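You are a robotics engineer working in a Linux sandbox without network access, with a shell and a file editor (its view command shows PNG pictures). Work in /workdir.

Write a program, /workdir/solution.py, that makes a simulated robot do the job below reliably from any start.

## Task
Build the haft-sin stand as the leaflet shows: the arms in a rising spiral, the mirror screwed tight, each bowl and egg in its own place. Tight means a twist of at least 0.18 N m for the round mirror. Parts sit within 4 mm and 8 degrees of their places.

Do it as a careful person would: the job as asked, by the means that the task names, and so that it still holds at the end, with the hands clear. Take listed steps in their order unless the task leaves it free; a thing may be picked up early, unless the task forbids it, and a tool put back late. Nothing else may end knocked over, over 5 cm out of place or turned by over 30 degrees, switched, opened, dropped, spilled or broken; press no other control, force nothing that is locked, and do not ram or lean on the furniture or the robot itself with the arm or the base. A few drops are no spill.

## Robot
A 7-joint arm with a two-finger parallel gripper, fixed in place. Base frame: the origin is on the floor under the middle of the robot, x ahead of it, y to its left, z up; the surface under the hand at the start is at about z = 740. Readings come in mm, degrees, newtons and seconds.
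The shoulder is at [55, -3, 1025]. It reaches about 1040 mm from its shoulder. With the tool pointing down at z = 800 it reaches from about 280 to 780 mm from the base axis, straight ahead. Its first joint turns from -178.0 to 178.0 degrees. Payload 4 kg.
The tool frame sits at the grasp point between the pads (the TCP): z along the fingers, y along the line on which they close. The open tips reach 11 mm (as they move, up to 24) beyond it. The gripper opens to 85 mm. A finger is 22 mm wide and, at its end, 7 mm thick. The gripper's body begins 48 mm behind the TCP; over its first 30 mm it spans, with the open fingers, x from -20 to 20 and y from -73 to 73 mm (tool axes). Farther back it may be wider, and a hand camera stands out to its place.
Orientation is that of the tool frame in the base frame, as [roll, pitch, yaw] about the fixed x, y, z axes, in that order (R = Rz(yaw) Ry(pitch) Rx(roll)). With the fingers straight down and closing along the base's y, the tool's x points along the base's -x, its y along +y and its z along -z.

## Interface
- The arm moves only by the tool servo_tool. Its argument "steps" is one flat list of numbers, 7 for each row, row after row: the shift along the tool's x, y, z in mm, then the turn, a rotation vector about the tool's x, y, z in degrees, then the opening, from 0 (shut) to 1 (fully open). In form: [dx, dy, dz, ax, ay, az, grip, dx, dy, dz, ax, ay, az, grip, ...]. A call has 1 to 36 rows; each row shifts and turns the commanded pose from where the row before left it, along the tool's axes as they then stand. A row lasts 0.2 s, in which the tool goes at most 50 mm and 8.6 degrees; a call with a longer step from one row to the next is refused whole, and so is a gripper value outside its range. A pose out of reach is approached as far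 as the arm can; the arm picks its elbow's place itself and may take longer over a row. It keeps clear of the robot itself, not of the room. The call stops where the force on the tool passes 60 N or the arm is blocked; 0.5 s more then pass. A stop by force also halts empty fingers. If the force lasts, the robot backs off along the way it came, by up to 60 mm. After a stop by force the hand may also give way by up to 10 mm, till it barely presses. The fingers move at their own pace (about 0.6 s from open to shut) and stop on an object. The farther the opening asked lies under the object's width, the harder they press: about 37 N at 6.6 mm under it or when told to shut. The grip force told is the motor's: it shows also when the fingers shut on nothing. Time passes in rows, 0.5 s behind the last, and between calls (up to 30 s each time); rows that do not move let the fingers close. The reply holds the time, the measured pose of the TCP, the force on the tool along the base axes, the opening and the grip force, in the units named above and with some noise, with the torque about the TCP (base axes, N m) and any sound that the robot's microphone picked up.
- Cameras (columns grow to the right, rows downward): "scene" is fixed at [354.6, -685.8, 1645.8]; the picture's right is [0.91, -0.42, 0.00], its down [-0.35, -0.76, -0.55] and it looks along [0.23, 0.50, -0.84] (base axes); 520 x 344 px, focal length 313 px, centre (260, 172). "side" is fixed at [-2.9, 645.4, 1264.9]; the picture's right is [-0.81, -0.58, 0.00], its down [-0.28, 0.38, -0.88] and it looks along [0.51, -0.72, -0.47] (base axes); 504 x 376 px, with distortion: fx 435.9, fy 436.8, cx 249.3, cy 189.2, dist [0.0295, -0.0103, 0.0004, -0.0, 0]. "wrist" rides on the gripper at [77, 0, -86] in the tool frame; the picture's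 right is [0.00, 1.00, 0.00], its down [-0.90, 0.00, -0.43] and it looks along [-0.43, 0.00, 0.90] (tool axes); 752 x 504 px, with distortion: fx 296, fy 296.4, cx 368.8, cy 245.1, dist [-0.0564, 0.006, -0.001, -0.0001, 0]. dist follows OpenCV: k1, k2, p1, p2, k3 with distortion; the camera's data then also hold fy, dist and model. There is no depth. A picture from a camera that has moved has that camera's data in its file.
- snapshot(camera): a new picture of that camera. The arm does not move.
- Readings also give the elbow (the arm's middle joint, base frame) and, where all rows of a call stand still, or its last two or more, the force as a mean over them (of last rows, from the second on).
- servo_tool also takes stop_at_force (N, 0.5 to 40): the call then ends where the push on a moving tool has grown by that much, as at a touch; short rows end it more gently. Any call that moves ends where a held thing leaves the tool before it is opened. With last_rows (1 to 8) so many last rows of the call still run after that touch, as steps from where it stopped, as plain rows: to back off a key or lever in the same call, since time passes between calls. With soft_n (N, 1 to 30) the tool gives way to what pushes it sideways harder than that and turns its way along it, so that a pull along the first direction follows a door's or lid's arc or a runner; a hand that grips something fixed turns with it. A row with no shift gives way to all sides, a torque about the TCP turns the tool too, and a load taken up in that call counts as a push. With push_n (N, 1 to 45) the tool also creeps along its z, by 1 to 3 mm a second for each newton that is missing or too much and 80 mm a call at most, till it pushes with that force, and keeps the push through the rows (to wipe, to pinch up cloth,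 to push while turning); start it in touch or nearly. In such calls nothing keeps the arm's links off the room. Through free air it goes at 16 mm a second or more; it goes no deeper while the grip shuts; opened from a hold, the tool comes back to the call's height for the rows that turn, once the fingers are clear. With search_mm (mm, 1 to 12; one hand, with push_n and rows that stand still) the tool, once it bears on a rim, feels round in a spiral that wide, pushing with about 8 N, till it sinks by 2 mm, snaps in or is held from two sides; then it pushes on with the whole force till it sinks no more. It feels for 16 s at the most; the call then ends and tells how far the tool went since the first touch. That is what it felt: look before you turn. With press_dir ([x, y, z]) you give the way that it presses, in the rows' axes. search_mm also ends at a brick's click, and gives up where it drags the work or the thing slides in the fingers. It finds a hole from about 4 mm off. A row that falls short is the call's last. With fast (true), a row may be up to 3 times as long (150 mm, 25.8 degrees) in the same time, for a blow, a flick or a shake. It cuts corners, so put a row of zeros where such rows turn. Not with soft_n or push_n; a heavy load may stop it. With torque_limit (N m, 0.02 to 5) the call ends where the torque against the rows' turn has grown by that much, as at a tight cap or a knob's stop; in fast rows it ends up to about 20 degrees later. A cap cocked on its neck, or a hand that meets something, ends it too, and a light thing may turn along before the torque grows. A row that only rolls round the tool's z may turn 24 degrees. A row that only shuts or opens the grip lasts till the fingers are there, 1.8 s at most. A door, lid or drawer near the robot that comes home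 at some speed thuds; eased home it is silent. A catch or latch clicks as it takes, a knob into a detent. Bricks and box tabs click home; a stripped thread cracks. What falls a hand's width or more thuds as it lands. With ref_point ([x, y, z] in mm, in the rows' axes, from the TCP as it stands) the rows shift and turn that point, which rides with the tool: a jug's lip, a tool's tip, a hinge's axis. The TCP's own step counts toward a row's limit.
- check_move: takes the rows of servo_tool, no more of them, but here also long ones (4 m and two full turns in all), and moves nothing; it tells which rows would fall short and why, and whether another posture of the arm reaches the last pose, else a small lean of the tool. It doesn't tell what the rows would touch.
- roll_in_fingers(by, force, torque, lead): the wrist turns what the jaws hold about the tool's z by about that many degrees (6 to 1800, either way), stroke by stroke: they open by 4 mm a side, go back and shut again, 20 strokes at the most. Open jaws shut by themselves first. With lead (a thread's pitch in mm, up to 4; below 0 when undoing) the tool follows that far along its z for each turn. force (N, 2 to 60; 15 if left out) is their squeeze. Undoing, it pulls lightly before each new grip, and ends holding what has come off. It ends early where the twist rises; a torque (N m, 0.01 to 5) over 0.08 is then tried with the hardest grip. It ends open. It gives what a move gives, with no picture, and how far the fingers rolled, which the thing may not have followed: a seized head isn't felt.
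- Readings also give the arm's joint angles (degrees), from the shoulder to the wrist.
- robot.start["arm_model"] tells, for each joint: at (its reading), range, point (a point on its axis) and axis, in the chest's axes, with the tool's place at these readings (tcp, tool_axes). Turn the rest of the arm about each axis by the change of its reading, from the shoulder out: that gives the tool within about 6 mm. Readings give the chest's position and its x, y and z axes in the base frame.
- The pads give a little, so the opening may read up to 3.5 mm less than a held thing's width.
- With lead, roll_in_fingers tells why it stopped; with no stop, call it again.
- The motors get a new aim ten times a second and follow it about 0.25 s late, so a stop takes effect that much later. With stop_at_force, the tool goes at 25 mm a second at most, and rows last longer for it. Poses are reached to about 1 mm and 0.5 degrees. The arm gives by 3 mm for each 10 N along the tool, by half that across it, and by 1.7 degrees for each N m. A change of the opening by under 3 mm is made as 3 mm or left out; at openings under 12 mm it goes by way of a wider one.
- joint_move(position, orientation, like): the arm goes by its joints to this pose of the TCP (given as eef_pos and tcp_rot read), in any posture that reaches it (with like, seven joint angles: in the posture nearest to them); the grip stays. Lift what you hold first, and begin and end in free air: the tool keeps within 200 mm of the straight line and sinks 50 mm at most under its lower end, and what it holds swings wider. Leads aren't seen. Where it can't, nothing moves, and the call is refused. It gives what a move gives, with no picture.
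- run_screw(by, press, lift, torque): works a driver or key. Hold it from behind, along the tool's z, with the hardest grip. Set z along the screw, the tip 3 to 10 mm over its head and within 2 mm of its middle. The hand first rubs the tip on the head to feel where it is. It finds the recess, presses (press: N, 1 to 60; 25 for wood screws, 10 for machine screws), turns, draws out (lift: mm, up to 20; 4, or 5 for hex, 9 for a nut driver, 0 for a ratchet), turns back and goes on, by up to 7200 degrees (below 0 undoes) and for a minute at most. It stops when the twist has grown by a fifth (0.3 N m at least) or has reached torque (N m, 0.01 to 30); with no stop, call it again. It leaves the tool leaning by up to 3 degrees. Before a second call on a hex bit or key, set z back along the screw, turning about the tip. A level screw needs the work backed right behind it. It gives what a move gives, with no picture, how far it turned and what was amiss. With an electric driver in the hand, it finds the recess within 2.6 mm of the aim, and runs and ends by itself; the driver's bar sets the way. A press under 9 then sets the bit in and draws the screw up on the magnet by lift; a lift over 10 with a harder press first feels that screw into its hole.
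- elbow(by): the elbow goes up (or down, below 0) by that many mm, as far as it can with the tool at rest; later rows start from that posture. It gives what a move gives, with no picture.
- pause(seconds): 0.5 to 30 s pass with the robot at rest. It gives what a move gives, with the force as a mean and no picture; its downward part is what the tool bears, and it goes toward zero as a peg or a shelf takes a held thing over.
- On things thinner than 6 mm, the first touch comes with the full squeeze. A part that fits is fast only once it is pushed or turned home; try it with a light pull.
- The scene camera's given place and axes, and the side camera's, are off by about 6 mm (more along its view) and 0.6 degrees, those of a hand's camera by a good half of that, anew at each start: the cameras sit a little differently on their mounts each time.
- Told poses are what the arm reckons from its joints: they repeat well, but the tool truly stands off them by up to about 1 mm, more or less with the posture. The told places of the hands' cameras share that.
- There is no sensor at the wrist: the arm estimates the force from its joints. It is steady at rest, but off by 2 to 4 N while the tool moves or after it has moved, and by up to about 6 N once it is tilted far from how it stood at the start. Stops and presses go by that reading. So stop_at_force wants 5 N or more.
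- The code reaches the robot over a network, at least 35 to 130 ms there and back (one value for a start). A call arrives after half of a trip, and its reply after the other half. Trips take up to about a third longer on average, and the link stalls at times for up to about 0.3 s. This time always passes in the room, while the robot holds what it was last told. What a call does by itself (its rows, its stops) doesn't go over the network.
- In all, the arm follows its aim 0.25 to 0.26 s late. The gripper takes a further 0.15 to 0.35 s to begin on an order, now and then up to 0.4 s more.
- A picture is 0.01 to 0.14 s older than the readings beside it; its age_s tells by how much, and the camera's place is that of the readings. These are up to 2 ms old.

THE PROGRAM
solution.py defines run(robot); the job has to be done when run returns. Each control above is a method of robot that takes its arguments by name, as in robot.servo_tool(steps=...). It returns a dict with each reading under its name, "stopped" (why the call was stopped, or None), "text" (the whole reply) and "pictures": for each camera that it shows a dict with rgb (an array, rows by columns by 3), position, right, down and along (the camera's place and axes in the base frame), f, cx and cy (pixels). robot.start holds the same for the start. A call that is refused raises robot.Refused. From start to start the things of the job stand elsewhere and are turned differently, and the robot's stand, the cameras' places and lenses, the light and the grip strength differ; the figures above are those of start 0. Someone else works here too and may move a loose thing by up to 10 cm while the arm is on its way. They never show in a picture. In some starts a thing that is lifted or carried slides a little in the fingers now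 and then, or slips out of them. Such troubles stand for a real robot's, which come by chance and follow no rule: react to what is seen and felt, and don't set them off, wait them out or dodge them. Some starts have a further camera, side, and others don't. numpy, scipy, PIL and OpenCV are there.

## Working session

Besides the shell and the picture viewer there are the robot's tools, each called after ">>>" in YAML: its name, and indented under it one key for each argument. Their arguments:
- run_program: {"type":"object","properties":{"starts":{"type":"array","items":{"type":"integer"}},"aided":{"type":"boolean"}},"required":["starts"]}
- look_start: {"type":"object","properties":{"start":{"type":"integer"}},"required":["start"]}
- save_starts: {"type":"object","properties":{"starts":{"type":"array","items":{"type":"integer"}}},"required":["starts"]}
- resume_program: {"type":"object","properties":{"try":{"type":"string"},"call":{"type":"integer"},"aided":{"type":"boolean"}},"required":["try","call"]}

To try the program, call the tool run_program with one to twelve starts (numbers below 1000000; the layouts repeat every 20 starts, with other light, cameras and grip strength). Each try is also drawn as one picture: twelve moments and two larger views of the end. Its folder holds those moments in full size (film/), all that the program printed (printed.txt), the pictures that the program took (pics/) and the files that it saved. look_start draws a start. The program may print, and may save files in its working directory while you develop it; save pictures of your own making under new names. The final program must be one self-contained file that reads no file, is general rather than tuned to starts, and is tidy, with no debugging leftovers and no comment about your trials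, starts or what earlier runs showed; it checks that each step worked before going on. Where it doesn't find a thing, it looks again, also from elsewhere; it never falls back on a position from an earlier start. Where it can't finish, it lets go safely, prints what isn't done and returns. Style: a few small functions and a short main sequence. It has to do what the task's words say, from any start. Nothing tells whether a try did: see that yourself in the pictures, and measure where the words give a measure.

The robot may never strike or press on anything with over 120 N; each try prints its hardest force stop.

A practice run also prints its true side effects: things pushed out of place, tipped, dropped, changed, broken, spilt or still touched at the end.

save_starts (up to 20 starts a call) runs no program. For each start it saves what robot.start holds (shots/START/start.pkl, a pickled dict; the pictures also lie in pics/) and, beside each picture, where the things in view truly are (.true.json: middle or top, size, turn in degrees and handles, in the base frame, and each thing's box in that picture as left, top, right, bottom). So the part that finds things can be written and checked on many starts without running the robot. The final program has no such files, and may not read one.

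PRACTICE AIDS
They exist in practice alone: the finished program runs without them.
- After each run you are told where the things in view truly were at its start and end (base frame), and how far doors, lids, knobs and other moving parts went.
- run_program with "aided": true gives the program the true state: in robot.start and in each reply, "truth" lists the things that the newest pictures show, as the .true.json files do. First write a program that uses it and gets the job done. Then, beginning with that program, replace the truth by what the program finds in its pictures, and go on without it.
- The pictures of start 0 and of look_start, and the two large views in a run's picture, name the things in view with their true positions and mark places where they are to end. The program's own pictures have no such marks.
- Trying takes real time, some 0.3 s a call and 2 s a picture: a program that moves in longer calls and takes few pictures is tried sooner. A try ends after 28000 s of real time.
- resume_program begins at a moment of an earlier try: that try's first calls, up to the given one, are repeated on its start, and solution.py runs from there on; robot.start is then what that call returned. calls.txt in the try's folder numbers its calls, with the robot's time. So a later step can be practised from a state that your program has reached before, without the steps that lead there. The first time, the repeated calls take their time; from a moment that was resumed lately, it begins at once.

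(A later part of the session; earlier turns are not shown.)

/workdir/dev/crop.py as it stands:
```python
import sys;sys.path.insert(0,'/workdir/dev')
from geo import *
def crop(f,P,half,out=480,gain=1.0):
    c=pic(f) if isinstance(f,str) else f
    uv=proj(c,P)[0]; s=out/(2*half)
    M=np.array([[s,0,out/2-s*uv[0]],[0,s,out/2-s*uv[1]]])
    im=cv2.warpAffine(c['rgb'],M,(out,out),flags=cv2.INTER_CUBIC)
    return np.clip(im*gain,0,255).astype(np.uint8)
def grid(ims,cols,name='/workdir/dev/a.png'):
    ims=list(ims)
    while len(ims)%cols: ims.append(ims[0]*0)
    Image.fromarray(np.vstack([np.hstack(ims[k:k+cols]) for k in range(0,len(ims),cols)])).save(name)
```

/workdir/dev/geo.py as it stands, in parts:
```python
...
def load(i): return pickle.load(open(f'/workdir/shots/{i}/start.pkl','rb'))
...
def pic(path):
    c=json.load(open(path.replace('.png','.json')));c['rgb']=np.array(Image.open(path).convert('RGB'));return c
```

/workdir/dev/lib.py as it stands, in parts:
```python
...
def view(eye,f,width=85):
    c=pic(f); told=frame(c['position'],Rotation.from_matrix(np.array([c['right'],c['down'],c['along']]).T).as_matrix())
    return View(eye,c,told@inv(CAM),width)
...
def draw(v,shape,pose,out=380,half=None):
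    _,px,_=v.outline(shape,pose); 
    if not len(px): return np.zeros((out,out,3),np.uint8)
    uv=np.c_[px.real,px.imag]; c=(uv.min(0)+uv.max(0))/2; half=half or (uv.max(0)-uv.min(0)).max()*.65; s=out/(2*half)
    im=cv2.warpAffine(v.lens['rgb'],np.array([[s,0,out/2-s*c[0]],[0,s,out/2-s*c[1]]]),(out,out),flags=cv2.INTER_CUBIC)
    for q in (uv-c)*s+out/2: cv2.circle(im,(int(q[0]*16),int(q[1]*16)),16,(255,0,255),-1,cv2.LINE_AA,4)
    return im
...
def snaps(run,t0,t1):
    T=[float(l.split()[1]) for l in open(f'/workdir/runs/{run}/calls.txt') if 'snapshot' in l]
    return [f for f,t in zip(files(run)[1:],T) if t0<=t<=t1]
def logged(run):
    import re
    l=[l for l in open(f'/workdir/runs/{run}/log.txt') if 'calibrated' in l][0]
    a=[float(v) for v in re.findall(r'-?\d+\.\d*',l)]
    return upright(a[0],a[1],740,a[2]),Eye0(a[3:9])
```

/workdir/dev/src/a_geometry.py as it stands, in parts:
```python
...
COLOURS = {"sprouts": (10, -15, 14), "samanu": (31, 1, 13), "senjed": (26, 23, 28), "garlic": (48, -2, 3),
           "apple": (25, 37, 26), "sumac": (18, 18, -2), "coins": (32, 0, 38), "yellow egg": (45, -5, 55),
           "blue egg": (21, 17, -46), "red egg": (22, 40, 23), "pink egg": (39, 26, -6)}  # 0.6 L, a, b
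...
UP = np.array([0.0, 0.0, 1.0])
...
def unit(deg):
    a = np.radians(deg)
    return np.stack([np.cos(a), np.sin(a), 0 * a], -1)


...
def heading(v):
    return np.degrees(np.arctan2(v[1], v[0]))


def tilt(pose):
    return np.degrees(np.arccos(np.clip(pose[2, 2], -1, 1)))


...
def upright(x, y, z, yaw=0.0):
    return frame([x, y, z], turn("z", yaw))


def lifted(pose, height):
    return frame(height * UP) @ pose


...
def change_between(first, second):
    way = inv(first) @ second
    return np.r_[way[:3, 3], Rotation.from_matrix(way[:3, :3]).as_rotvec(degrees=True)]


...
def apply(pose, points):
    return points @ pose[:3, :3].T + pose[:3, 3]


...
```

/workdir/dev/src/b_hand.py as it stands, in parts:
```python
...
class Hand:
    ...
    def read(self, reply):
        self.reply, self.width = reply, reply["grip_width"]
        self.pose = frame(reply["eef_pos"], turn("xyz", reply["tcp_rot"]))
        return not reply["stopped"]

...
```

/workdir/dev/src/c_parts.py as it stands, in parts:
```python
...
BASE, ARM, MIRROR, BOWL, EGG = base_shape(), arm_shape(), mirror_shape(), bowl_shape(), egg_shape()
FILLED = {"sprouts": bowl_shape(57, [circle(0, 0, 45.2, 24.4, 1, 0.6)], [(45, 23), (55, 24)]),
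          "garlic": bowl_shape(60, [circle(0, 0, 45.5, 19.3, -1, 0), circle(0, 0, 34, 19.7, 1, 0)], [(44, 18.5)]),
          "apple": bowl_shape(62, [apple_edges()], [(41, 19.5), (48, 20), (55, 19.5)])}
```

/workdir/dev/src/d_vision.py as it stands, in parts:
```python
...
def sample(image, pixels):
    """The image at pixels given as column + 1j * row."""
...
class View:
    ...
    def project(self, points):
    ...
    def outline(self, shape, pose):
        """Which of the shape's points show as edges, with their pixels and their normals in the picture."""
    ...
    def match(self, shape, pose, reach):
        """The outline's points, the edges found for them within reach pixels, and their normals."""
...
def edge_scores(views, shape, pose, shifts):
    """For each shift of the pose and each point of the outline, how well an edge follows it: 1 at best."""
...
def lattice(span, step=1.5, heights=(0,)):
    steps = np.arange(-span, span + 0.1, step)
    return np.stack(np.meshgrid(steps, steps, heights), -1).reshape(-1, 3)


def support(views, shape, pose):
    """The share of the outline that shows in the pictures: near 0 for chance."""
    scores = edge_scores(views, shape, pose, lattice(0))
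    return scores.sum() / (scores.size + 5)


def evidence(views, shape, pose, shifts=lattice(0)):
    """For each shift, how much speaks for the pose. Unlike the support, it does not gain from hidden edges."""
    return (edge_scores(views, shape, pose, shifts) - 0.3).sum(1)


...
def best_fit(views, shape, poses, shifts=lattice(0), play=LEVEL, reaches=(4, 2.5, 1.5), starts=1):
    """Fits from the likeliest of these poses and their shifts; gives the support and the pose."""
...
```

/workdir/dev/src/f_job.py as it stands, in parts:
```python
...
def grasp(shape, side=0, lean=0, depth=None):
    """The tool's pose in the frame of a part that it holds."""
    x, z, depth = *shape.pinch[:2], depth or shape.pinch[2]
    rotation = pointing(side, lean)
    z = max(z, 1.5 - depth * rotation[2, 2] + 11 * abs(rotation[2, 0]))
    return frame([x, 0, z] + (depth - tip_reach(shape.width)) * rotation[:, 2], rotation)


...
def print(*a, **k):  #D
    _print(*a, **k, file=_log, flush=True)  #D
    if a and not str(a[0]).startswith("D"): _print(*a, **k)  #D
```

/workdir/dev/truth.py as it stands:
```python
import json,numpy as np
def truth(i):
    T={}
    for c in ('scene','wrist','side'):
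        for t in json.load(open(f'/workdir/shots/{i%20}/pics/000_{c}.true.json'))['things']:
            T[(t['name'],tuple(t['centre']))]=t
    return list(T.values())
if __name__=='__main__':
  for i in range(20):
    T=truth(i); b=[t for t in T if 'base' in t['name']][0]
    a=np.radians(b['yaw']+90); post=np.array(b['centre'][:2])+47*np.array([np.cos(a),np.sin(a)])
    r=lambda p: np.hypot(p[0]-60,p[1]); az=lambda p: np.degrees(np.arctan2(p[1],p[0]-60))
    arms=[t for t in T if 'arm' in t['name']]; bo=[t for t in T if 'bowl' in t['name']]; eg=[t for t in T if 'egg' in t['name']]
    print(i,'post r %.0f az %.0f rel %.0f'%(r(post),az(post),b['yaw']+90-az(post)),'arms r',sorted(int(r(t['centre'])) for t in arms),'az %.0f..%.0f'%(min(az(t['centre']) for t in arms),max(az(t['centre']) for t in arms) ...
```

```bash
cd /workdir; echo == 9; grep -n -B6 -A22 "Trouble" runs/036_start9/log.txt | grep -v "carry\|hover\|D egg\|D uts\|D sprouts\|D yellow" | cut -c1-220 | head -130; echo == 5;  grep -n -B3 "Trouble" runs/036_start5/log.txt | cut -c1-200
```

```text
== 9
12-D   locate 0.62 0.58 [-0.1 -0.1  0. ]
13-D   grip 10.1 31.2 [-0.5 -0.1 -0.1  0.2 -0.1  0.4]
14-D insert [487.   2. 802. 180.   0. -13.] 13.0
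16-D   hold [0.69, 0.73] [ 0.1  0.4 -5.6 -0. ] 10.1
17-D   base 400 0.9 [-0.2 -0.   0. ] 0.9 [-0.2 -0.   0. ]
18:Trouble: a move was stopped (stopped in row 3: the held thing left the tool; the commanded pose is now the measured one)
19-D time 242.8 [546.6  19.4 926.5] 0.0
20-D inspect 0.91 [ 0.2 -0.1  0. ]
21-D arm 0.72 [604.3 269.5 179.9]; D arm 0.72 [440.3 333.1 180. ]; D arm 0.68 [514.3 332.9  -0. ]; D arm 0.68 [350.5 396.4  -0.1]; D arm 0.67 [604.5 395.9 179.8]; D arm 0.65 [440.1 206.7 179.8]; 
22-D   lead 0.79 [508.1  27.1 855. ] 16
23-D   close an arm 0.78 0.14 [508.2  27.1 855.2] 16 835 True
28-D ror 0.57 [ 407.9 -364.4   90.6]; 
29-D pick an arm 5.1 [482.   2. 877. 180. -16. -13.] 389.6
30-D   locate 0.71 0.71 [ 0.2 -0.3  0.1]
31-D   locate 0.71 0.71 [-0. -0.  0.]
32-D   locate 0.71 0.71 [-0.1 -0.   0. ]
33-D   grip 10.1 31.4 [ 0.  -0.3  0.4 -0.2 -0.1  0.3]
34-D   park 9 0 [429.  39. 772. 180.   0. 141.]
36-D   lower -0.7 [ 0.4  0.6  0.7  0.3 -0.4  0.2] [-1.1, -0.2, 0.5] True
37-D inspect 0.91 [ 0.   0.1 -0. ]
38-D arm 0.71 [604.4 395.6 179.9]; D arm 0.7 [514.3 332.6  -0.1]; D arm 0.69 [349.1 269.7  -0.2]; D arm 0.68 [440.  206.5 179.9]; D arm 0.67 [440.4 332.7 179.8]; D arm 0.66 [350.3 396.2  -0.1]; D arm 0.66 [604.3 269.2 17
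--
373-D   hold [0.78] [-0.6  0.3 -1.   0. ] 55.4
374-D   base 225 0.59 [-0.6  0.2  0.1] 0.59 [-0.6  0.2  0.1]
376-D   lower -3.7 [ 0.7  0.1  3.6 -0.   0.  -0. ] [-1.3, -1.2, 2.2] True
377-D   placed 0.78 [ 2.1 -0.3  0.   0.   0.   0. ]
378-D inspect 0.58 [ 0.5 -0.1 -0.1]
379:Trouble: the base is not where it was
380-D time 3598.7 [ 557.3   80.8 1022.2] 66.2
381-D inspect 0.58 [ 0.5 -0.1 -0. ]
382-D inspect 0.57 [ 0.1 -0.   0. ]
383:Trouble: the base is not where it was
384-D time 3740.1 [ 556.9   80.8 1021.7] 85.3
385-D inspect 0.58 [ 0.1 -0.2  0. ]
386-D inspect 0.16 [ 0.1 -0.1 -0.1]
387:Trouble: the base is not where it was
388-D time 3887.4 [ 516.7   88.4 1021.8] 85.3
389-D inspect 0.17 [ 0.  -0.  -0.1]
390:Trouble: a pose is out of reach
391-D time 3968.9 [ 516.4   87.8 1021.3] 85.3
== 5
188-D   placed 0.62 [ 0.4  0.3  0.   0.   0.  -0. ]
189-D pick sumac 7.5 [668.  28. 780. 180. -24.  -8.] 1941.1
190-D   locate 0.21 0.21 [-1.6  2.8 -0. ]
191:Trouble: sumac is not where it was
--
208-D sumac 6; coins 14;
209-D pick sumac 7.5 [668.  28. 780. 180. -24.  -8.] 2158.9
210-D   locate 0.21 0.21 [-0.5  1.3 -0. ]
211:Trouble: sumac is not where it was
--
228-D sumac 7; coins 2;
229-D pick sumac 7.5 [668.  28. 780. 180. -24.  -8.] 2376.1
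230-D   locate 0.24 0.24 [-3.8  0.5 -0. ]
231:Trouble: sumac is not where it was
--
248-D sumac 7; coins 9;
249-D pick sumac 7.5 [668.  28. 780. 180. -24.  -8.] 2596.8
250-D   locate 0.22 0.22 [-3.7  0.8 -0. ]
251:Trouble: sumac is not where it was
--
269-D sumac 7; coins 15;
270-D pick sumac 7.5 [668.  28. 780. 180. -24.  -8.] 2826.2
271-D   locate 0.26 0.26 [-0.1 -0.  -0. ]
272:Trouble: sumac is not where it was
```

```bash
cd /workdir/dev; cat > w15.py <<'E'
from lib import *
ims=[]
for run,t0,t1,pos in (('036_start16',1944,1975,(686,250.7)),('036_start5',1941,1990,(654,312))):
    B,e=logged(run); v=view(e,snaps(run,t0,t1)[0]); p=upright(*pos,746)
    s,q=best_fit([v],BOWL,[p],lattice(6)); print(s,q[:3,3],support([v],BOWL,p))
    sc=edge_scores([v],BOWL,p,lattice(0))[0]; seen=v.outline(BOWL,p)[0]; g=seen<BOWL.gilt; print(g.sum(),sc[g].mean(),(~g).sum(),sc[~g].mean())
    ims+=[draw(v,BOWL,p,400),draw(v,BOWL,q,400)]
run='036_start16'; B,e=logged(run); F=snaps(run,2420,2501); v=view(e,F[3],34)
for lean in (-18,18):
    pose=v.tool@inv(grasp(EGG,0,lean)); print(tilt(pose))
    if tilt(pose)<3: break
print(support([v],EGG,pose),evidence([v],EGG,pose))
for z in range(-14,4,2):
    s,q=best_fit([v],EGG,[lifted(pose,z)],lattice(3),(1.5,.5,0,0,0,0)); print(z,round(s,2),evidence([v],EGG,q),change_between(pose,q)[:3])
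    if z in(-12,0): ims.append(draw(v,EGG,q,400,half=90))
ims+=[cv2.resize(pic(F[4])['rgb'][50:450,170:570],(400,400)),cv2.resize(pic(F[2])['rgb'][50:450,170:570],(400,400))]
grid(ims,4)
E
OMP_NUM_THREADS=1 python w15.py
```

```text
0.0 [680.  244.7 746. ] 0.0
0 nan 0 nan
0.0 [648. 306. 746.] 0.0
0 nan 0 nan
36.107308502798986
0.12160030610469622
0.8437781651901988 [54.25]
-14 0.67 [42.7] [ -4.25  -0.43 -13.99]
-12 0.7 [44.82] [ -3.89  -0.57 -11.99]
-10 0.73 [48.36] [-3.3  -0.8  -9.99]
-8 0.73 [49.46] [-3.31 -1.43 -7.99]
-6 0.85 [59.68] [-4.69 -0.22 -5.99]
-4 0.85 [58.48] [-3.43 -0.21 -3.99]
-2 0.9 [62.57] [-1.75 -0.3  -2.  ]
0 0.9 [63.94] [-1.03 -0.44  0.  ]
2 0.87 [61.75] [ 0.11 -0.04  2.  ]/workdir/dev/w15.py:6: RuntimeWarning: Mean of empty slice.
  sc=edge_scores([v],BOWL,p,lattice(0))[0]; seen=v.outline(BOWL,p)[0]; g=seen<BOWL.gilt; print(g.sum(),sc[g].mean(),(~g).sum(),sc[~g].mean())
numpy/_core/_methods.py:144: RuntimeWarning: invalid value encountered in scalar divide
  ret = ret.dtype.type(ret / rcount)
```

View /workdir/dev/a.png

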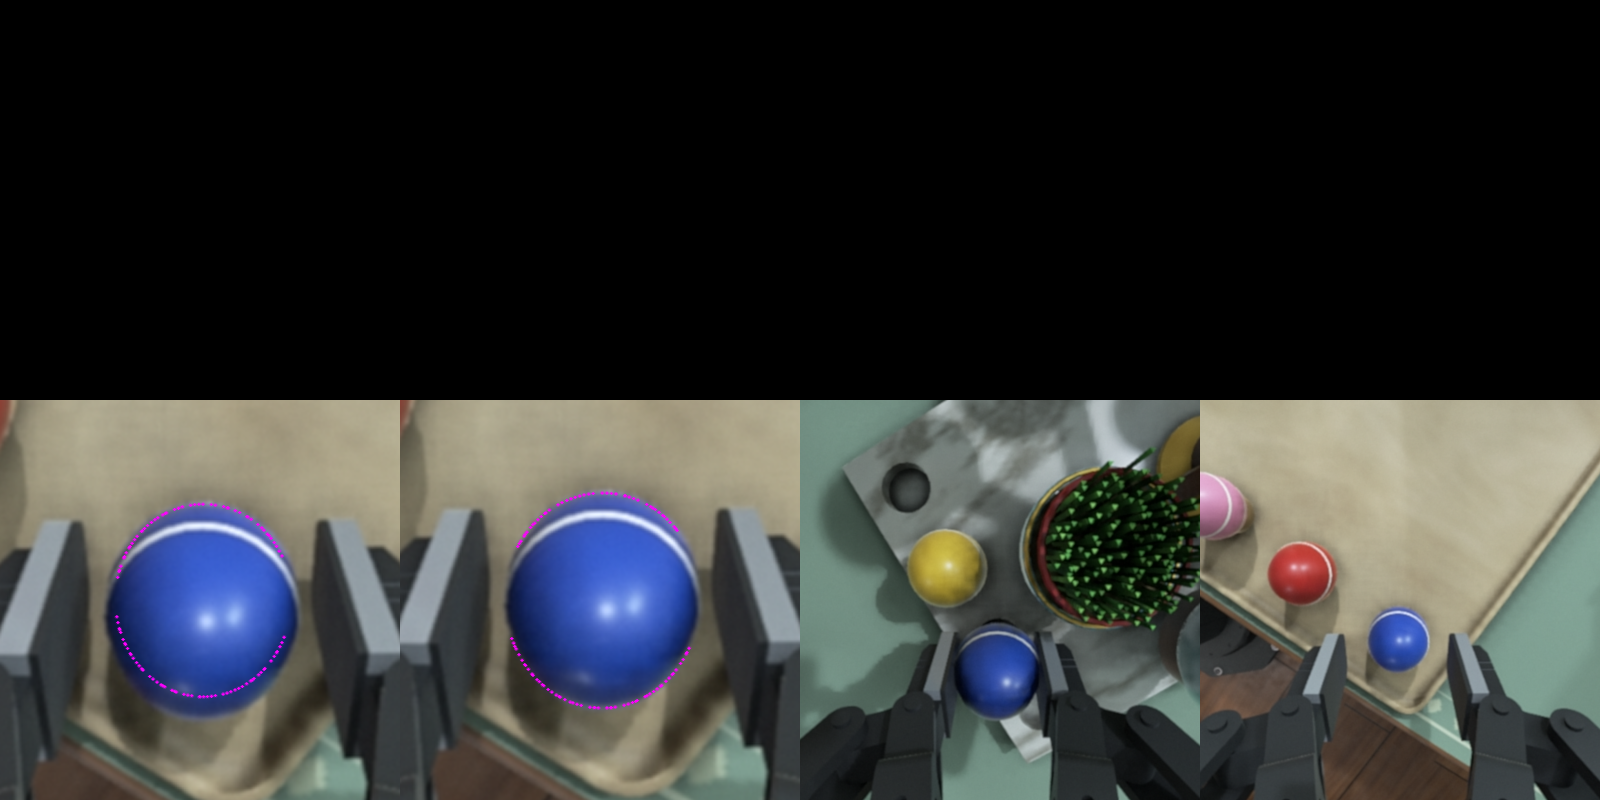

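```bash
cd /workdir/dev; sed -i "s/snaps(run,t0,t1)\[0\]/snaps(run,t0,t1)[1]/; s/view(e,F\[3\],34)/view(e,F[4],34)/; s/pic(F\[4\])/pic(F[5])/; s/pic(F\[2\])/pic(F[3])/" w15.py; OMP_NUM_THREADS=1 python w15.py
```

```text
0.293031761876579 [683.36 248.28 746.  ] 0.2062044241251428
109 0.02041668154314187 37 0.7813905339106514
0.2271429055878939 [651.22 311.44 746.  ] 0.199872030120921
110 0.11306970040088324 28 0.5765726165426626
36.196829692807135
0.280503232696144
0.6688964137230142 [37.28]
-14 0.8 [55.97] [ -5.98  -1.23 -13.99]
-12 0.81 [59.49] [ -5.93  -1.27 -11.99]
-10 0.79 [56.23] [-5.09 -1.32 -9.99]
-8 0.76 [49.79] [-4.08 -0.95 -7.99]
-6 0.75 [49.45] [-3.37 -0.21 -5.99]
-4 0.74 [47.37] [-1.75 -0.55 -4.  ]
-2 0.77 [47.57] [ 0.   -0.03 -2.  ]
0 0.74 [45.86] [ 0.53 -0.26  0.  ]
2 0.67 [40.27] [ 1.67 -0.68  1.99]
```

View /workdir/dev/a.png

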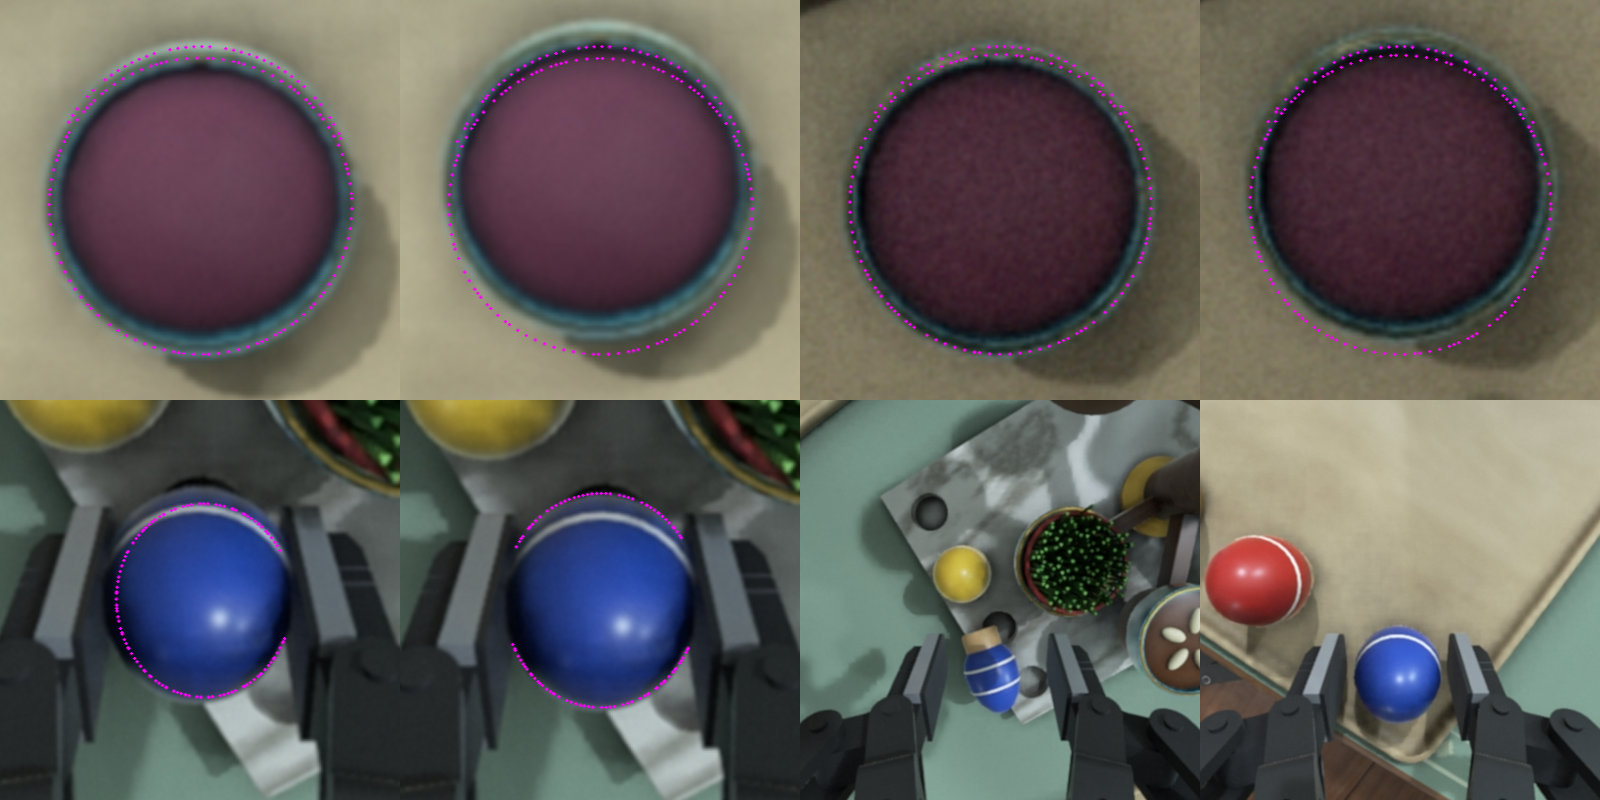

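```bash
cd /workdir/dev; cat > w16.py <<'E'
from lib import *
import re,pickle
# collect pick views (3 each) of bowls and eggs with their located poses
data={}
for run in ('036_start16','036_start9','036_start5'):
    B,e=logged(run); L=open(f'/workdir/runs/{run}/log.txt').read().split('\n'); T=truth(int(run.split('start')[1]))
    for i,l in enumerate(L):
        m=re.match(r'D pick (\w+(?: egg)?) [\d.]+ \[.*\] ([\d.]+)',l)
        if not m or m[1] not in COLOURS: continue
        name,t=m[1],float(m[2]); S=EGG if 'egg' in name else FILLED.get(name,BOWL)
        ok=L[i+4].startswith('D   grip')
        if not ok: continue
        F=snaps(run,t+1.5,t+200)[:5]; w=float(L[i+4].split()[2])
        V=[view(e,f,wd) for f,wd in zip(F,(85,S.gap,S.gap,w,S.gap))]
        tool=V[2].tool; p=tool[:3,3]+8*tool[:3,2]
        s,q=best_fit(V[:3],S,[upright(*p[:2],746)],lattice(4.5))
        data.setdefault(name,[]).append((run,F,w,q)); print(run,name,round(s,2),q[:2,3]-p[:2])
pickle.dump(data,open('picks.pkl','wb'))
E
OMP_NUM_THREADS=1 python w16.py | tail -40 | awk '{printf "%s | ", $0} END {print ""}'; cat > w17.py <<'E'
from lib import *
import pickle
data=pickle.load(open('picks.pkl','rb')); ims=[]
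E={r:logged(r)[1] for r in ('036_start16','036_start9','036_start5')}
for name in ['samanu','senjed','sumac','coins','sprouts','garlic','apple','egg']:
    items=sum([data[k] for k in data if name in k],[])
    egg=name=='egg'; R=np.arange(8,22,.25) if egg else np.arange(16,30,.25); Z=np.arange(10,56,.5) if egg else np.arange(18,41,.25)
    tot=np.zeros((len(Z),len(R))); n=0
    for run,F,w,q in items:
        for f in F[:3]:
            v=view(E[run],f,66); c=apply(inv(q),v.pose[:3,3]); a=heading(c)+(np.arange(-70,71,5) if egg else np.arange(80,281,5))
            P=R[None,:,None,None]*unit(a)+Z[:,None,None,None]*UP; px=v.project(apply(q,P)); ah=v.project(apply(q,P+.2*unit(a+90)))
            nn=1j*np.exp(1j*np.angle(ah-px)); sh=px.shape; px=px.reshape(len(Z),-1); nn=nn.reshape(px.shape)
            g=norm(sample(v.lab,px+nn/2)-sample(v.lab,px-nn/2),axis=2)*sample(v.free,px)
            tot+=np.minimum(g,8).reshape(sh).mean(2); n+=1
    tot/=n; pk=np.argwhere((tot==maximum_filter(tot,7))); pk=pk[np.argsort(-tot[tuple(pk.T)])[:5]]
    print(name,n,[(float(R[j]),float(Z[i]),round(float(tot[i,j]),1)) for i,j in pk])
    im=cv2.applyColorMap(np.uint8(255*tot[::-1]/tot.max()),cv2.COLORMAP_VIRIDIS)[...,::-1]; ims.append(cv2.resize(im,(400,400),interpolation=cv2.INTER_NEAREST))
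grid(ims,4)
E
OMP_NUM_THREADS=1 python w17.py
```

```text
036_start16 sprouts 0.74 [ 0.88 -0.74] | 036_start16 samanu 0.67 [-0.6  -0.82] | 036_start16 senjed 0.67 [-0.22  0.14] | 036_start16 garlic 0.61 [ 0.59 -0.27] | 036_start16 apple 0.74 [0.16 0.4 ] | 036_start16 sumac 0.74 [ 0.83 -0.85] | 036_start16 coins 0.65 [ 0.89 -0.68] | 036_start16 yellow egg 0.8 [ 0.42 -0.63] | 036_start16 blue egg 0.94 [ 0.45 -0.01] | 036_start9 sprouts 0.76 [0.23 0.34] | 036_start9 samanu 0.76 [-0.11  0.05] | 036_start9 senjed 0.76 [-0.68 -0.31] | 036_start9 garlic 0.73 [0.59 0.  ] | 036_start9 apple 0.78 [0.49 1.  ] | 036_start9 sumac 0.74 [0.43 0.03] | 036_start9 coins 0.68 [0.01 0.23] | 036_start9 yellow egg 0.76 [0.02 0.35] | 036_start9 blue egg 0.82 [-0.26  0.56] | 036_start9 red egg 0.77 [-0.04  0.17] | 036_start9 pink egg 0.82 [ 0.12 -0.19] | 036_start9 sprouts 0.21 [-0.15  0.67] | 036_start9 sprouts 0.74 [ 0.66 -0.48] | 036_start5 sprouts 0.74 [ 0.69 -0.9 ] | 036_start5 samanu 0.77 [-0.42 -1.7 ] | 036_start5 senjed 0.76 [0.85 0.32] | 036_start5 garlic 0.66 [ 0.06 -0.98] | 036_start5 apple 0.65 [0.25 0.03] | 
samanu 9 [(25.75, 33.5, 7.6), (27.5, 34.0, 5.5), (26.5, 28.0, 4.6), (16.75, 32.75, 2.2), (16.0, 18.0, 1.8)]
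senjed 9 [(25.25, 34.5, 7.6), (27.5, 34.0, 6.8), (16.0, 40.75, 4.0), (16.25, 21.75, 2.3), (16.5, 18.5, 2.3)]
sumac 6 [(25.0, 33.25, 7.9), (24.75, 34.5, 7.9), (24.25, 36.5, 7.5), (27.5, 34.0, 6.8), (28.0, 27.75, 6.1)]
coins 6 [(26.0, 33.5, 7.2), (19.25, 39.25, 5.3), (20.75, 34.5, 4.7), (22.0, 21.25, 2.7), (16.0, 21.25, 1.6)]
sprouts 15 [(25.0, 40.25, 3.7), (25.75, 34.5, 3.7), (27.5, 34.25, 3.5), (27.0, 36.0, 3.5), (27.75, 32.5, 3.5)]
garlic 9 [(27.25, 34.5, 5.8), (24.75, 38.0, 5.3), (20.75, 40.75, 2.9), (21.25, 32.0, 1.5), (22.5, 22.75, 1.1)]
apple 9 [(27.25, 34.25, 3.8), (25.75, 34.75, 3.7), (27.75, 32.25, 3.7), (24.0, 40.5, 3.6), (16.0, 34.5, 1.0)]
egg 18 [(15.75, 37.5, 7.2), (17.0, 24.5, 6.0), (8.0, 55.5, 1.1), (8.0, 44.0, 0.9), (8.0, 46.0, 0.9)]
```

View /workdir/dev/a.png

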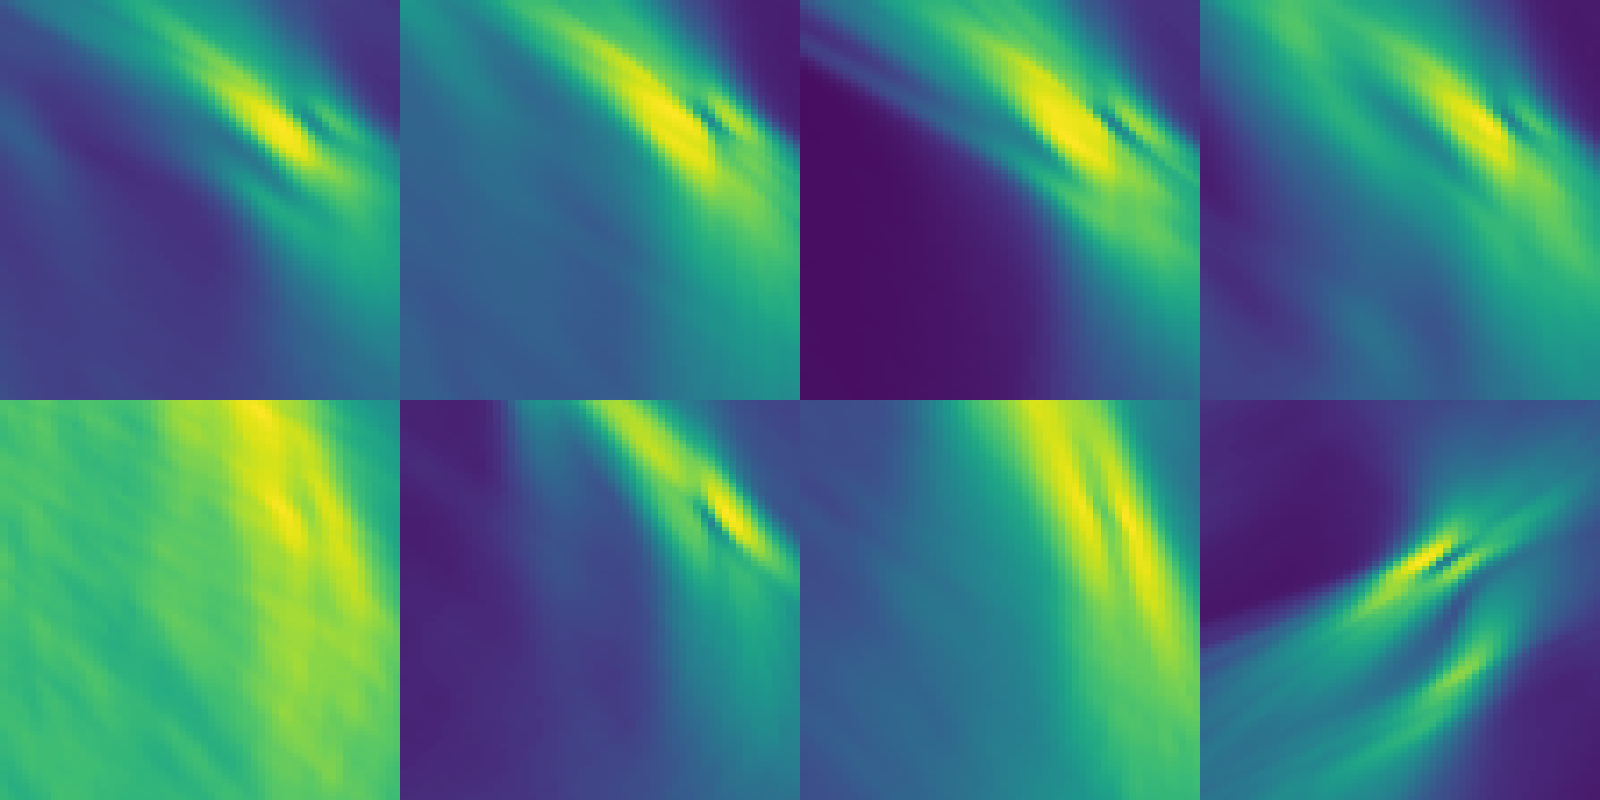

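```bash
cd /workdir; wc -l dev/src/*.py; cat dev/build.sh; cat dev/src/a_geometry.py dev/src/b_hand.py
```

```text
  117 dev/src/a_geometry.py
  145 dev/src/b_hand.py
  129 dev/src/c_parts.py
  261 dev/src/d_vision.py
  231 dev/src/e_scene.py
  434 dev/src/f_job.py
 1317 total
#!/bin/bash
cd /workdir; cat dev/src/*.py > solution.py
if [ "$1" = final ]; then sed -i '/#D$/d' solution.py; elif [ -n "$1" ]; then cat "$1" >> solution.py; fi
python -m py_compile solution.py && wc -l solution.py; rm -rf __pycache__
"""Builds the haft-sin stand: seven arms in a spiral, the mirror, seven bowls and four eggs.

Everything is found with the wrist camera, by fitting the outlines of the parts to its pictures.
Lengths are in mm and angles in degrees. A pose is a 4 x 4 matrix; a part's origin is at its foot.
"""
import warnings
from contextlib import suppress
from dataclasses import dataclass
from functools import lru_cache
from itertools import cycle, islice, product

import cv2
import numpy as np
from numpy.linalg import inv, norm
from scipy.ndimage import maximum_filter
from scipy.optimize import least_squares, linear_sum_assignment
from scipy.spatial.transform import Rotation

# The leaflet: the bowls from the lowest arm up, and each egg's hole across the front of the base.
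BOWLS = ["sprouts", "samanu", "senjed", "garlic", "apple", "sumac", "coins"]
EGG_HOLES = {"yellow egg": -23, "blue egg": 23, "red egg": -69, "pink egg": 69}
COLOURS = {"sprouts": (10, -15, 14), "samanu": (31, 1, 13), "senjed": (26, 23, 28), "garlic": (48, -2, 3),
           "apple": (25, 37, 26), "sumac": (18, 18, -2), "coins": (32, 0, 38), "yellow egg": (45, -5, 55),
           "blue egg": (21, 17, -46), "red egg": (22, 40, 23), "pink egg": (39, 26, -6)}  # 0.6 L, a, b

TABLE, TRAY, SLAB, TRANSIT = 740.0, 746.0, 762.0, 1010.0  # heights
UP = np.array([0.0, 0.0, 1.0])


class Trouble(Exception):
    """A step did not work."""


# ---------------------------------------------------------------- geometry

def unit(deg):
    a = np.radians(deg)
    return np.stack([np.cos(a), np.sin(a), 0 * a], -1)


def wrap(deg):
    return (deg + 180) % 360 - 180


def heading(v):
    return np.degrees(np.arctan2(v[1], v[0]))


def tilt(pose):
    return np.degrees(np.arccos(np.clip(pose[2, 2], -1, 1)))


def turn(axes, deg):
    return Rotation.from_euler(axes, deg, degrees=True).as_matrix()


def angles_of(rotation, axes):
    with warnings.catch_warnings():
        warnings.simplefilter("ignore")  # in gimbal lock any of the equal answers will do
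        return Rotation.from_matrix(rotation).as_euler(axes, degrees=True)


def frame(position, rotation=np.eye(3)):
    pose = np.eye(4)
    pose[:3, :3], pose[:3, 3] = rotation, position
    return pose


def upright(x, y, z, yaw=0.0):
    return frame([x, y, z], turn("z", yaw))


def lifted(pose, height):
    return frame(height * UP) @ pose


def nudge(change):
    """The pose for a shift and a rotation vector."""
    return frame(change[:3], Rotation.from_rotvec(change[3:], degrees=True).as_matrix())


def change_between(first, second):
    way = inv(first) @ second
    return np.r_[way[:3, 3], Rotation.from_matrix(way[:3, :3]).as_rotvec(degrees=True)]


def pointing(yaw, lean=0.0):
    """The tool down, with its camera toward yaw and its fingertips swung that way by lean."""
    return turn("xyz", [180, -lean, yaw])


def apply(pose, points):
    return points @ pose[:3, :3].T + pose[:3, 3]


def apart(first, second):
    return norm(first[:3, 3] - second[:3, 3])


def beside(points, solids):
    """The level distances from points to upright cylinders: x, y, radius, top."""
    return np.hypot(points[:, :1] - solids[:, 0], points[:, 1:2] - solids[:, 1]) - solids[:, 2]


def clearance(points, solids):
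    """The least distance, up to 15, from the points to the cylinders or the room under them."""
    points = points[points[:, 2] < solids[:, 3].max(initial=0) + 15]
    side, over = beside(points, solids), points[:, 2:] - solids[:, 3]
    outside = np.hypot(np.maximum(side, 0), np.maximum(over, 0))
    return (outside + np.minimum(np.maximum(side, over), 0)).min(initial=15)


def headroom(points, solids, margin=30):
    """How far the points have to rise to be well over the slab, and over the cylinders within margin."""
    under = np.where(beside(points, solids) < margin, solids[:, 3], 0).max(1, initial=SLAB)
    return max(0, (under + 15 - points[:, 2]).max())


# ---------------------------------------------------------------- the hand

def tip_reach(width):
    """How far the fingertips stand beyond the TCP at this opening."""
    return np.sqrt(57 ** 2 - (width / 2 - 5.2) ** 2) - 32.3


def box(low, high, step):
    axes = [np.linspace(a, b, int(np.ceil((b - a) / step)) + 1) for a, b in zip(low, high)]
    points = np.stack(np.meshgrid(*axes), -1).reshape(-1, 3)
    return points[((points == low) | (points == high)).any(1)]


@lru_cache
def finger_boxes(width):
    g, t = width / 2, tip_reach(width)
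    boxes = [box([-11, g, t - 38], [11, g + 7, t], 6), box([-11, g + 7, t - 38], [11, g + 14, t - 6], 8),
             box([-19.5, g, t - 56], [19.5, g + 15, t - 38], 10)]
    for y, z in np.linspace([g + 31, t - 41], [71, -92], 7):
        boxes.append(box([-14, y - 16, z], [14, y, z], 8))
    return boxes + [b * [1, -1, 1] for b in boxes]


@lru_cache
def hand_points(width):
    """Points on the fingers, the palm, the camera and the wrist, in the tool frame."""
    body = [box([-20, -40, -95], [20, 40, -48], 12), box([-55, -16, -128], [-32, 16, -82], 12),
            box([64, -15, -122], [100, 15, -82], 12), box([38, 0, -125], [64, 0, -105], 10),
            box([40, -47, -170], [82, 47, -128], 20)]
    wrist = [38 * unit(np.arange(0, 360, 20)) - z * UP for z in (92, 110, 140, 180, 230)]
    return np.vstack(finger_boxes(width) + body + wrist)


class Hand:
    """Moves the arm and keeps its last readings."""

    def __init__(self, robot):
        self.robot, self.opening = robot, 85.0
        model = robot.start["arm_model"]
        joints, tcp = np.array(model["point"]), np.array(model["tcp"])
        shoulder = np.r_[joints[0, :2], joints[1, 2]]
        wrist = tcp + np.dot(joints[5] - tcp, model["axis"][6]) * np.array(model["axis"][6])
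        self.upper, self.fore, self.wrist = norm(joints[3] - shoulder), norm(wrist - joints[3]), norm(tcp - wrist)
        self.shoulder = shoulder + robot.start["chest position"]
        self.read(robot.start)

    def read(self, reply):
        self.reply, self.width = reply, reply["grip_width"]
        self.pose = frame(reply["eef_pos"], turn("xyz", reply["tcp_rot"]))
        return not reply["stopped"]

    def polar(self, pose):
        """Radius, azimuth and height about the first joint, then roll, pitch and yaw from the azimuth."""
        v = pose[:3, 3] - self.shoulder
        roll, pitch, yaw = angles_of(pose[:3, :3], "xyz")
        return np.array([norm(v[:2]), heading(v), pose[2, 3], roll % 360, pitch, wrap(yaw - heading(v))])

    def from_polar(self, radius, azimuth, z, roll=180, pitch=0, yaw=0):
        position = self.shoulder * [1, 1, 0] + radius * unit(azimuth) + z * UP
        return frame(position, turn("xyz", [roll, pitch, yaw + azimuth]))

    def posture(self, pose, spare=5.0):
        """Joint angles with the elbow straight up, or None where the pose is out of range."""
        v = pose[:3, 3] - self.wrist * pose[:3, 2] - self.shoulder
        far, a, b = norm(v), self.upper, self.fore
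        if not 260 < far < a + b - spare:
            return None
        elbow = np.arccos((far ** 2 - a ** 2 - b ** 2) / (2 * a * b))
        lift = np.arctan2(norm(v[:2]), v[2]) - np.arctan2(b * np.sin(elbow), a + b * np.cos(elbow))
        forearm = turn("ZY", [heading(v), np.degrees(lift + elbow)])
        roll, bend, spin = angles_of(forearm.T @ pose[:3, :3], "ZYZ")
        angles = [heading(v), np.degrees(lift), 0.0, np.degrees(elbow), -roll, bend, wrap(180 - spin)]
        return [float(a) for a in angles] if bend < 115 - spare and abs(angles[6]) < 173 - spare else None

    def eased(self, pose):
        """The pose, with the wrist tipped toward the robot as far as it takes to reach it."""
        v, reach = pose[:3, 3] - self.shoulder, self.upper + self.fore - 2.5
        for tip in np.arange(0, 50, 0.5):
            rotation = nudge(np.r_[0, 0, 0, tip * unit(heading(v) - 90)])[:3, :3] @ pose[:3, :3]
            if norm(v - self.wrist * rotation[:, 2]) < reach:
                return frame(pose[:3, 3], rotation)
        raise Trouble("a pose is out of reach")

    def servo(self, rows, **options):
        steps = [float(v) for row in rows for v in (*row, self.opening / 85)]
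        return self.read(self.robot.servo_tool(steps=steps, **options))

    def slide(self, goal, step=25.0, **options):
        """A straight move to a pose; False if it was stopped on the way."""
        back = self.pose[:3, 3] - goal[:3, 3]
        swing = change_between(self.eased(frame(back) @ goal), self.pose)
        count = int(np.clip(np.ceil(max(norm(back) / step, norm(swing) / 4)), 1, 36))
        poses = [self.eased(frame(t * back) @ goal) @ nudge(t * swing) for t in np.linspace(1, 0, count + 1)]
        return self.servo([change_between(a, b) for a, b in zip(poses, poses[1:])], **options)

    def expect(self, done):
        if not done:
            raise Trouble(f"a move was stopped ({self.reply['stopped']})")

    def fly(self, pose):
        """One move by the joints, which keeps the elbow up."""
        pose = self.eased(pose)
        angles = angles_of(pose[:3, :3], "xyz").tolist()
        like = self.posture(pose, 1.5)
        try:
            done = self.read(self.robot.joint_move(position=pose[:3, 3].tolist(), orientation=angles, like=like)
                             ) if like else self.slide(pose)
        except self.robot.Refused:
            done = self.slide(pose)
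        self.expect(done)

    def route(self, stations, steps):
        """Poses from station to station, at most these steps apart; both are in polar form."""
        points = stations[:1]
        for a, b in zip(stations, stations[1:]):
            points += list(np.linspace(a, b, int(np.ceil(np.max(abs(b - a) / steps) + 0.99)))[1:])
        return [self.from_polar(*point) for point in points]

    def rise(self, height):
        if self.pose[2, 3] < height - 3:
            self.expect(self.slide(lifted(self.pose, height - self.pose[2, 3]), 15, stop_at_force=20))

    def travel(self, goal, height=TRANSIT):
        """Straight up to this height of the TCP, across, and gently down to the goal."""
        self.rise(height)
        stations = [self.polar(self.pose), self.polar(lifted(goal, max(0, height - goal[2, 3])))]
        if abs(stations[1][5] - stations[0][5]) > 45:
            stations[1:1] = [np.r_[min(p[0], 480), p[1:]] for p in stations]
        for pose in self.route(stations, [150, 25, 120, 20, 25, 70])[1:]:
            self.fly(pose)
        if goal[2, 3] < height:
            self.expect(self.slide(goal, stop_at_force=14))

    def jaws(self, width):
        self.opening = width
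        self.servo([[0] * 6])

    def rest(self):
        self.read(self.robot.pause(seconds=0.5))
        return self.reply

    def twist(self, samples):
        """The mean torque about the vertical, at rest."""
        return np.mean([self.rest()["ft_torque"][2] for _ in range(samples)])
```

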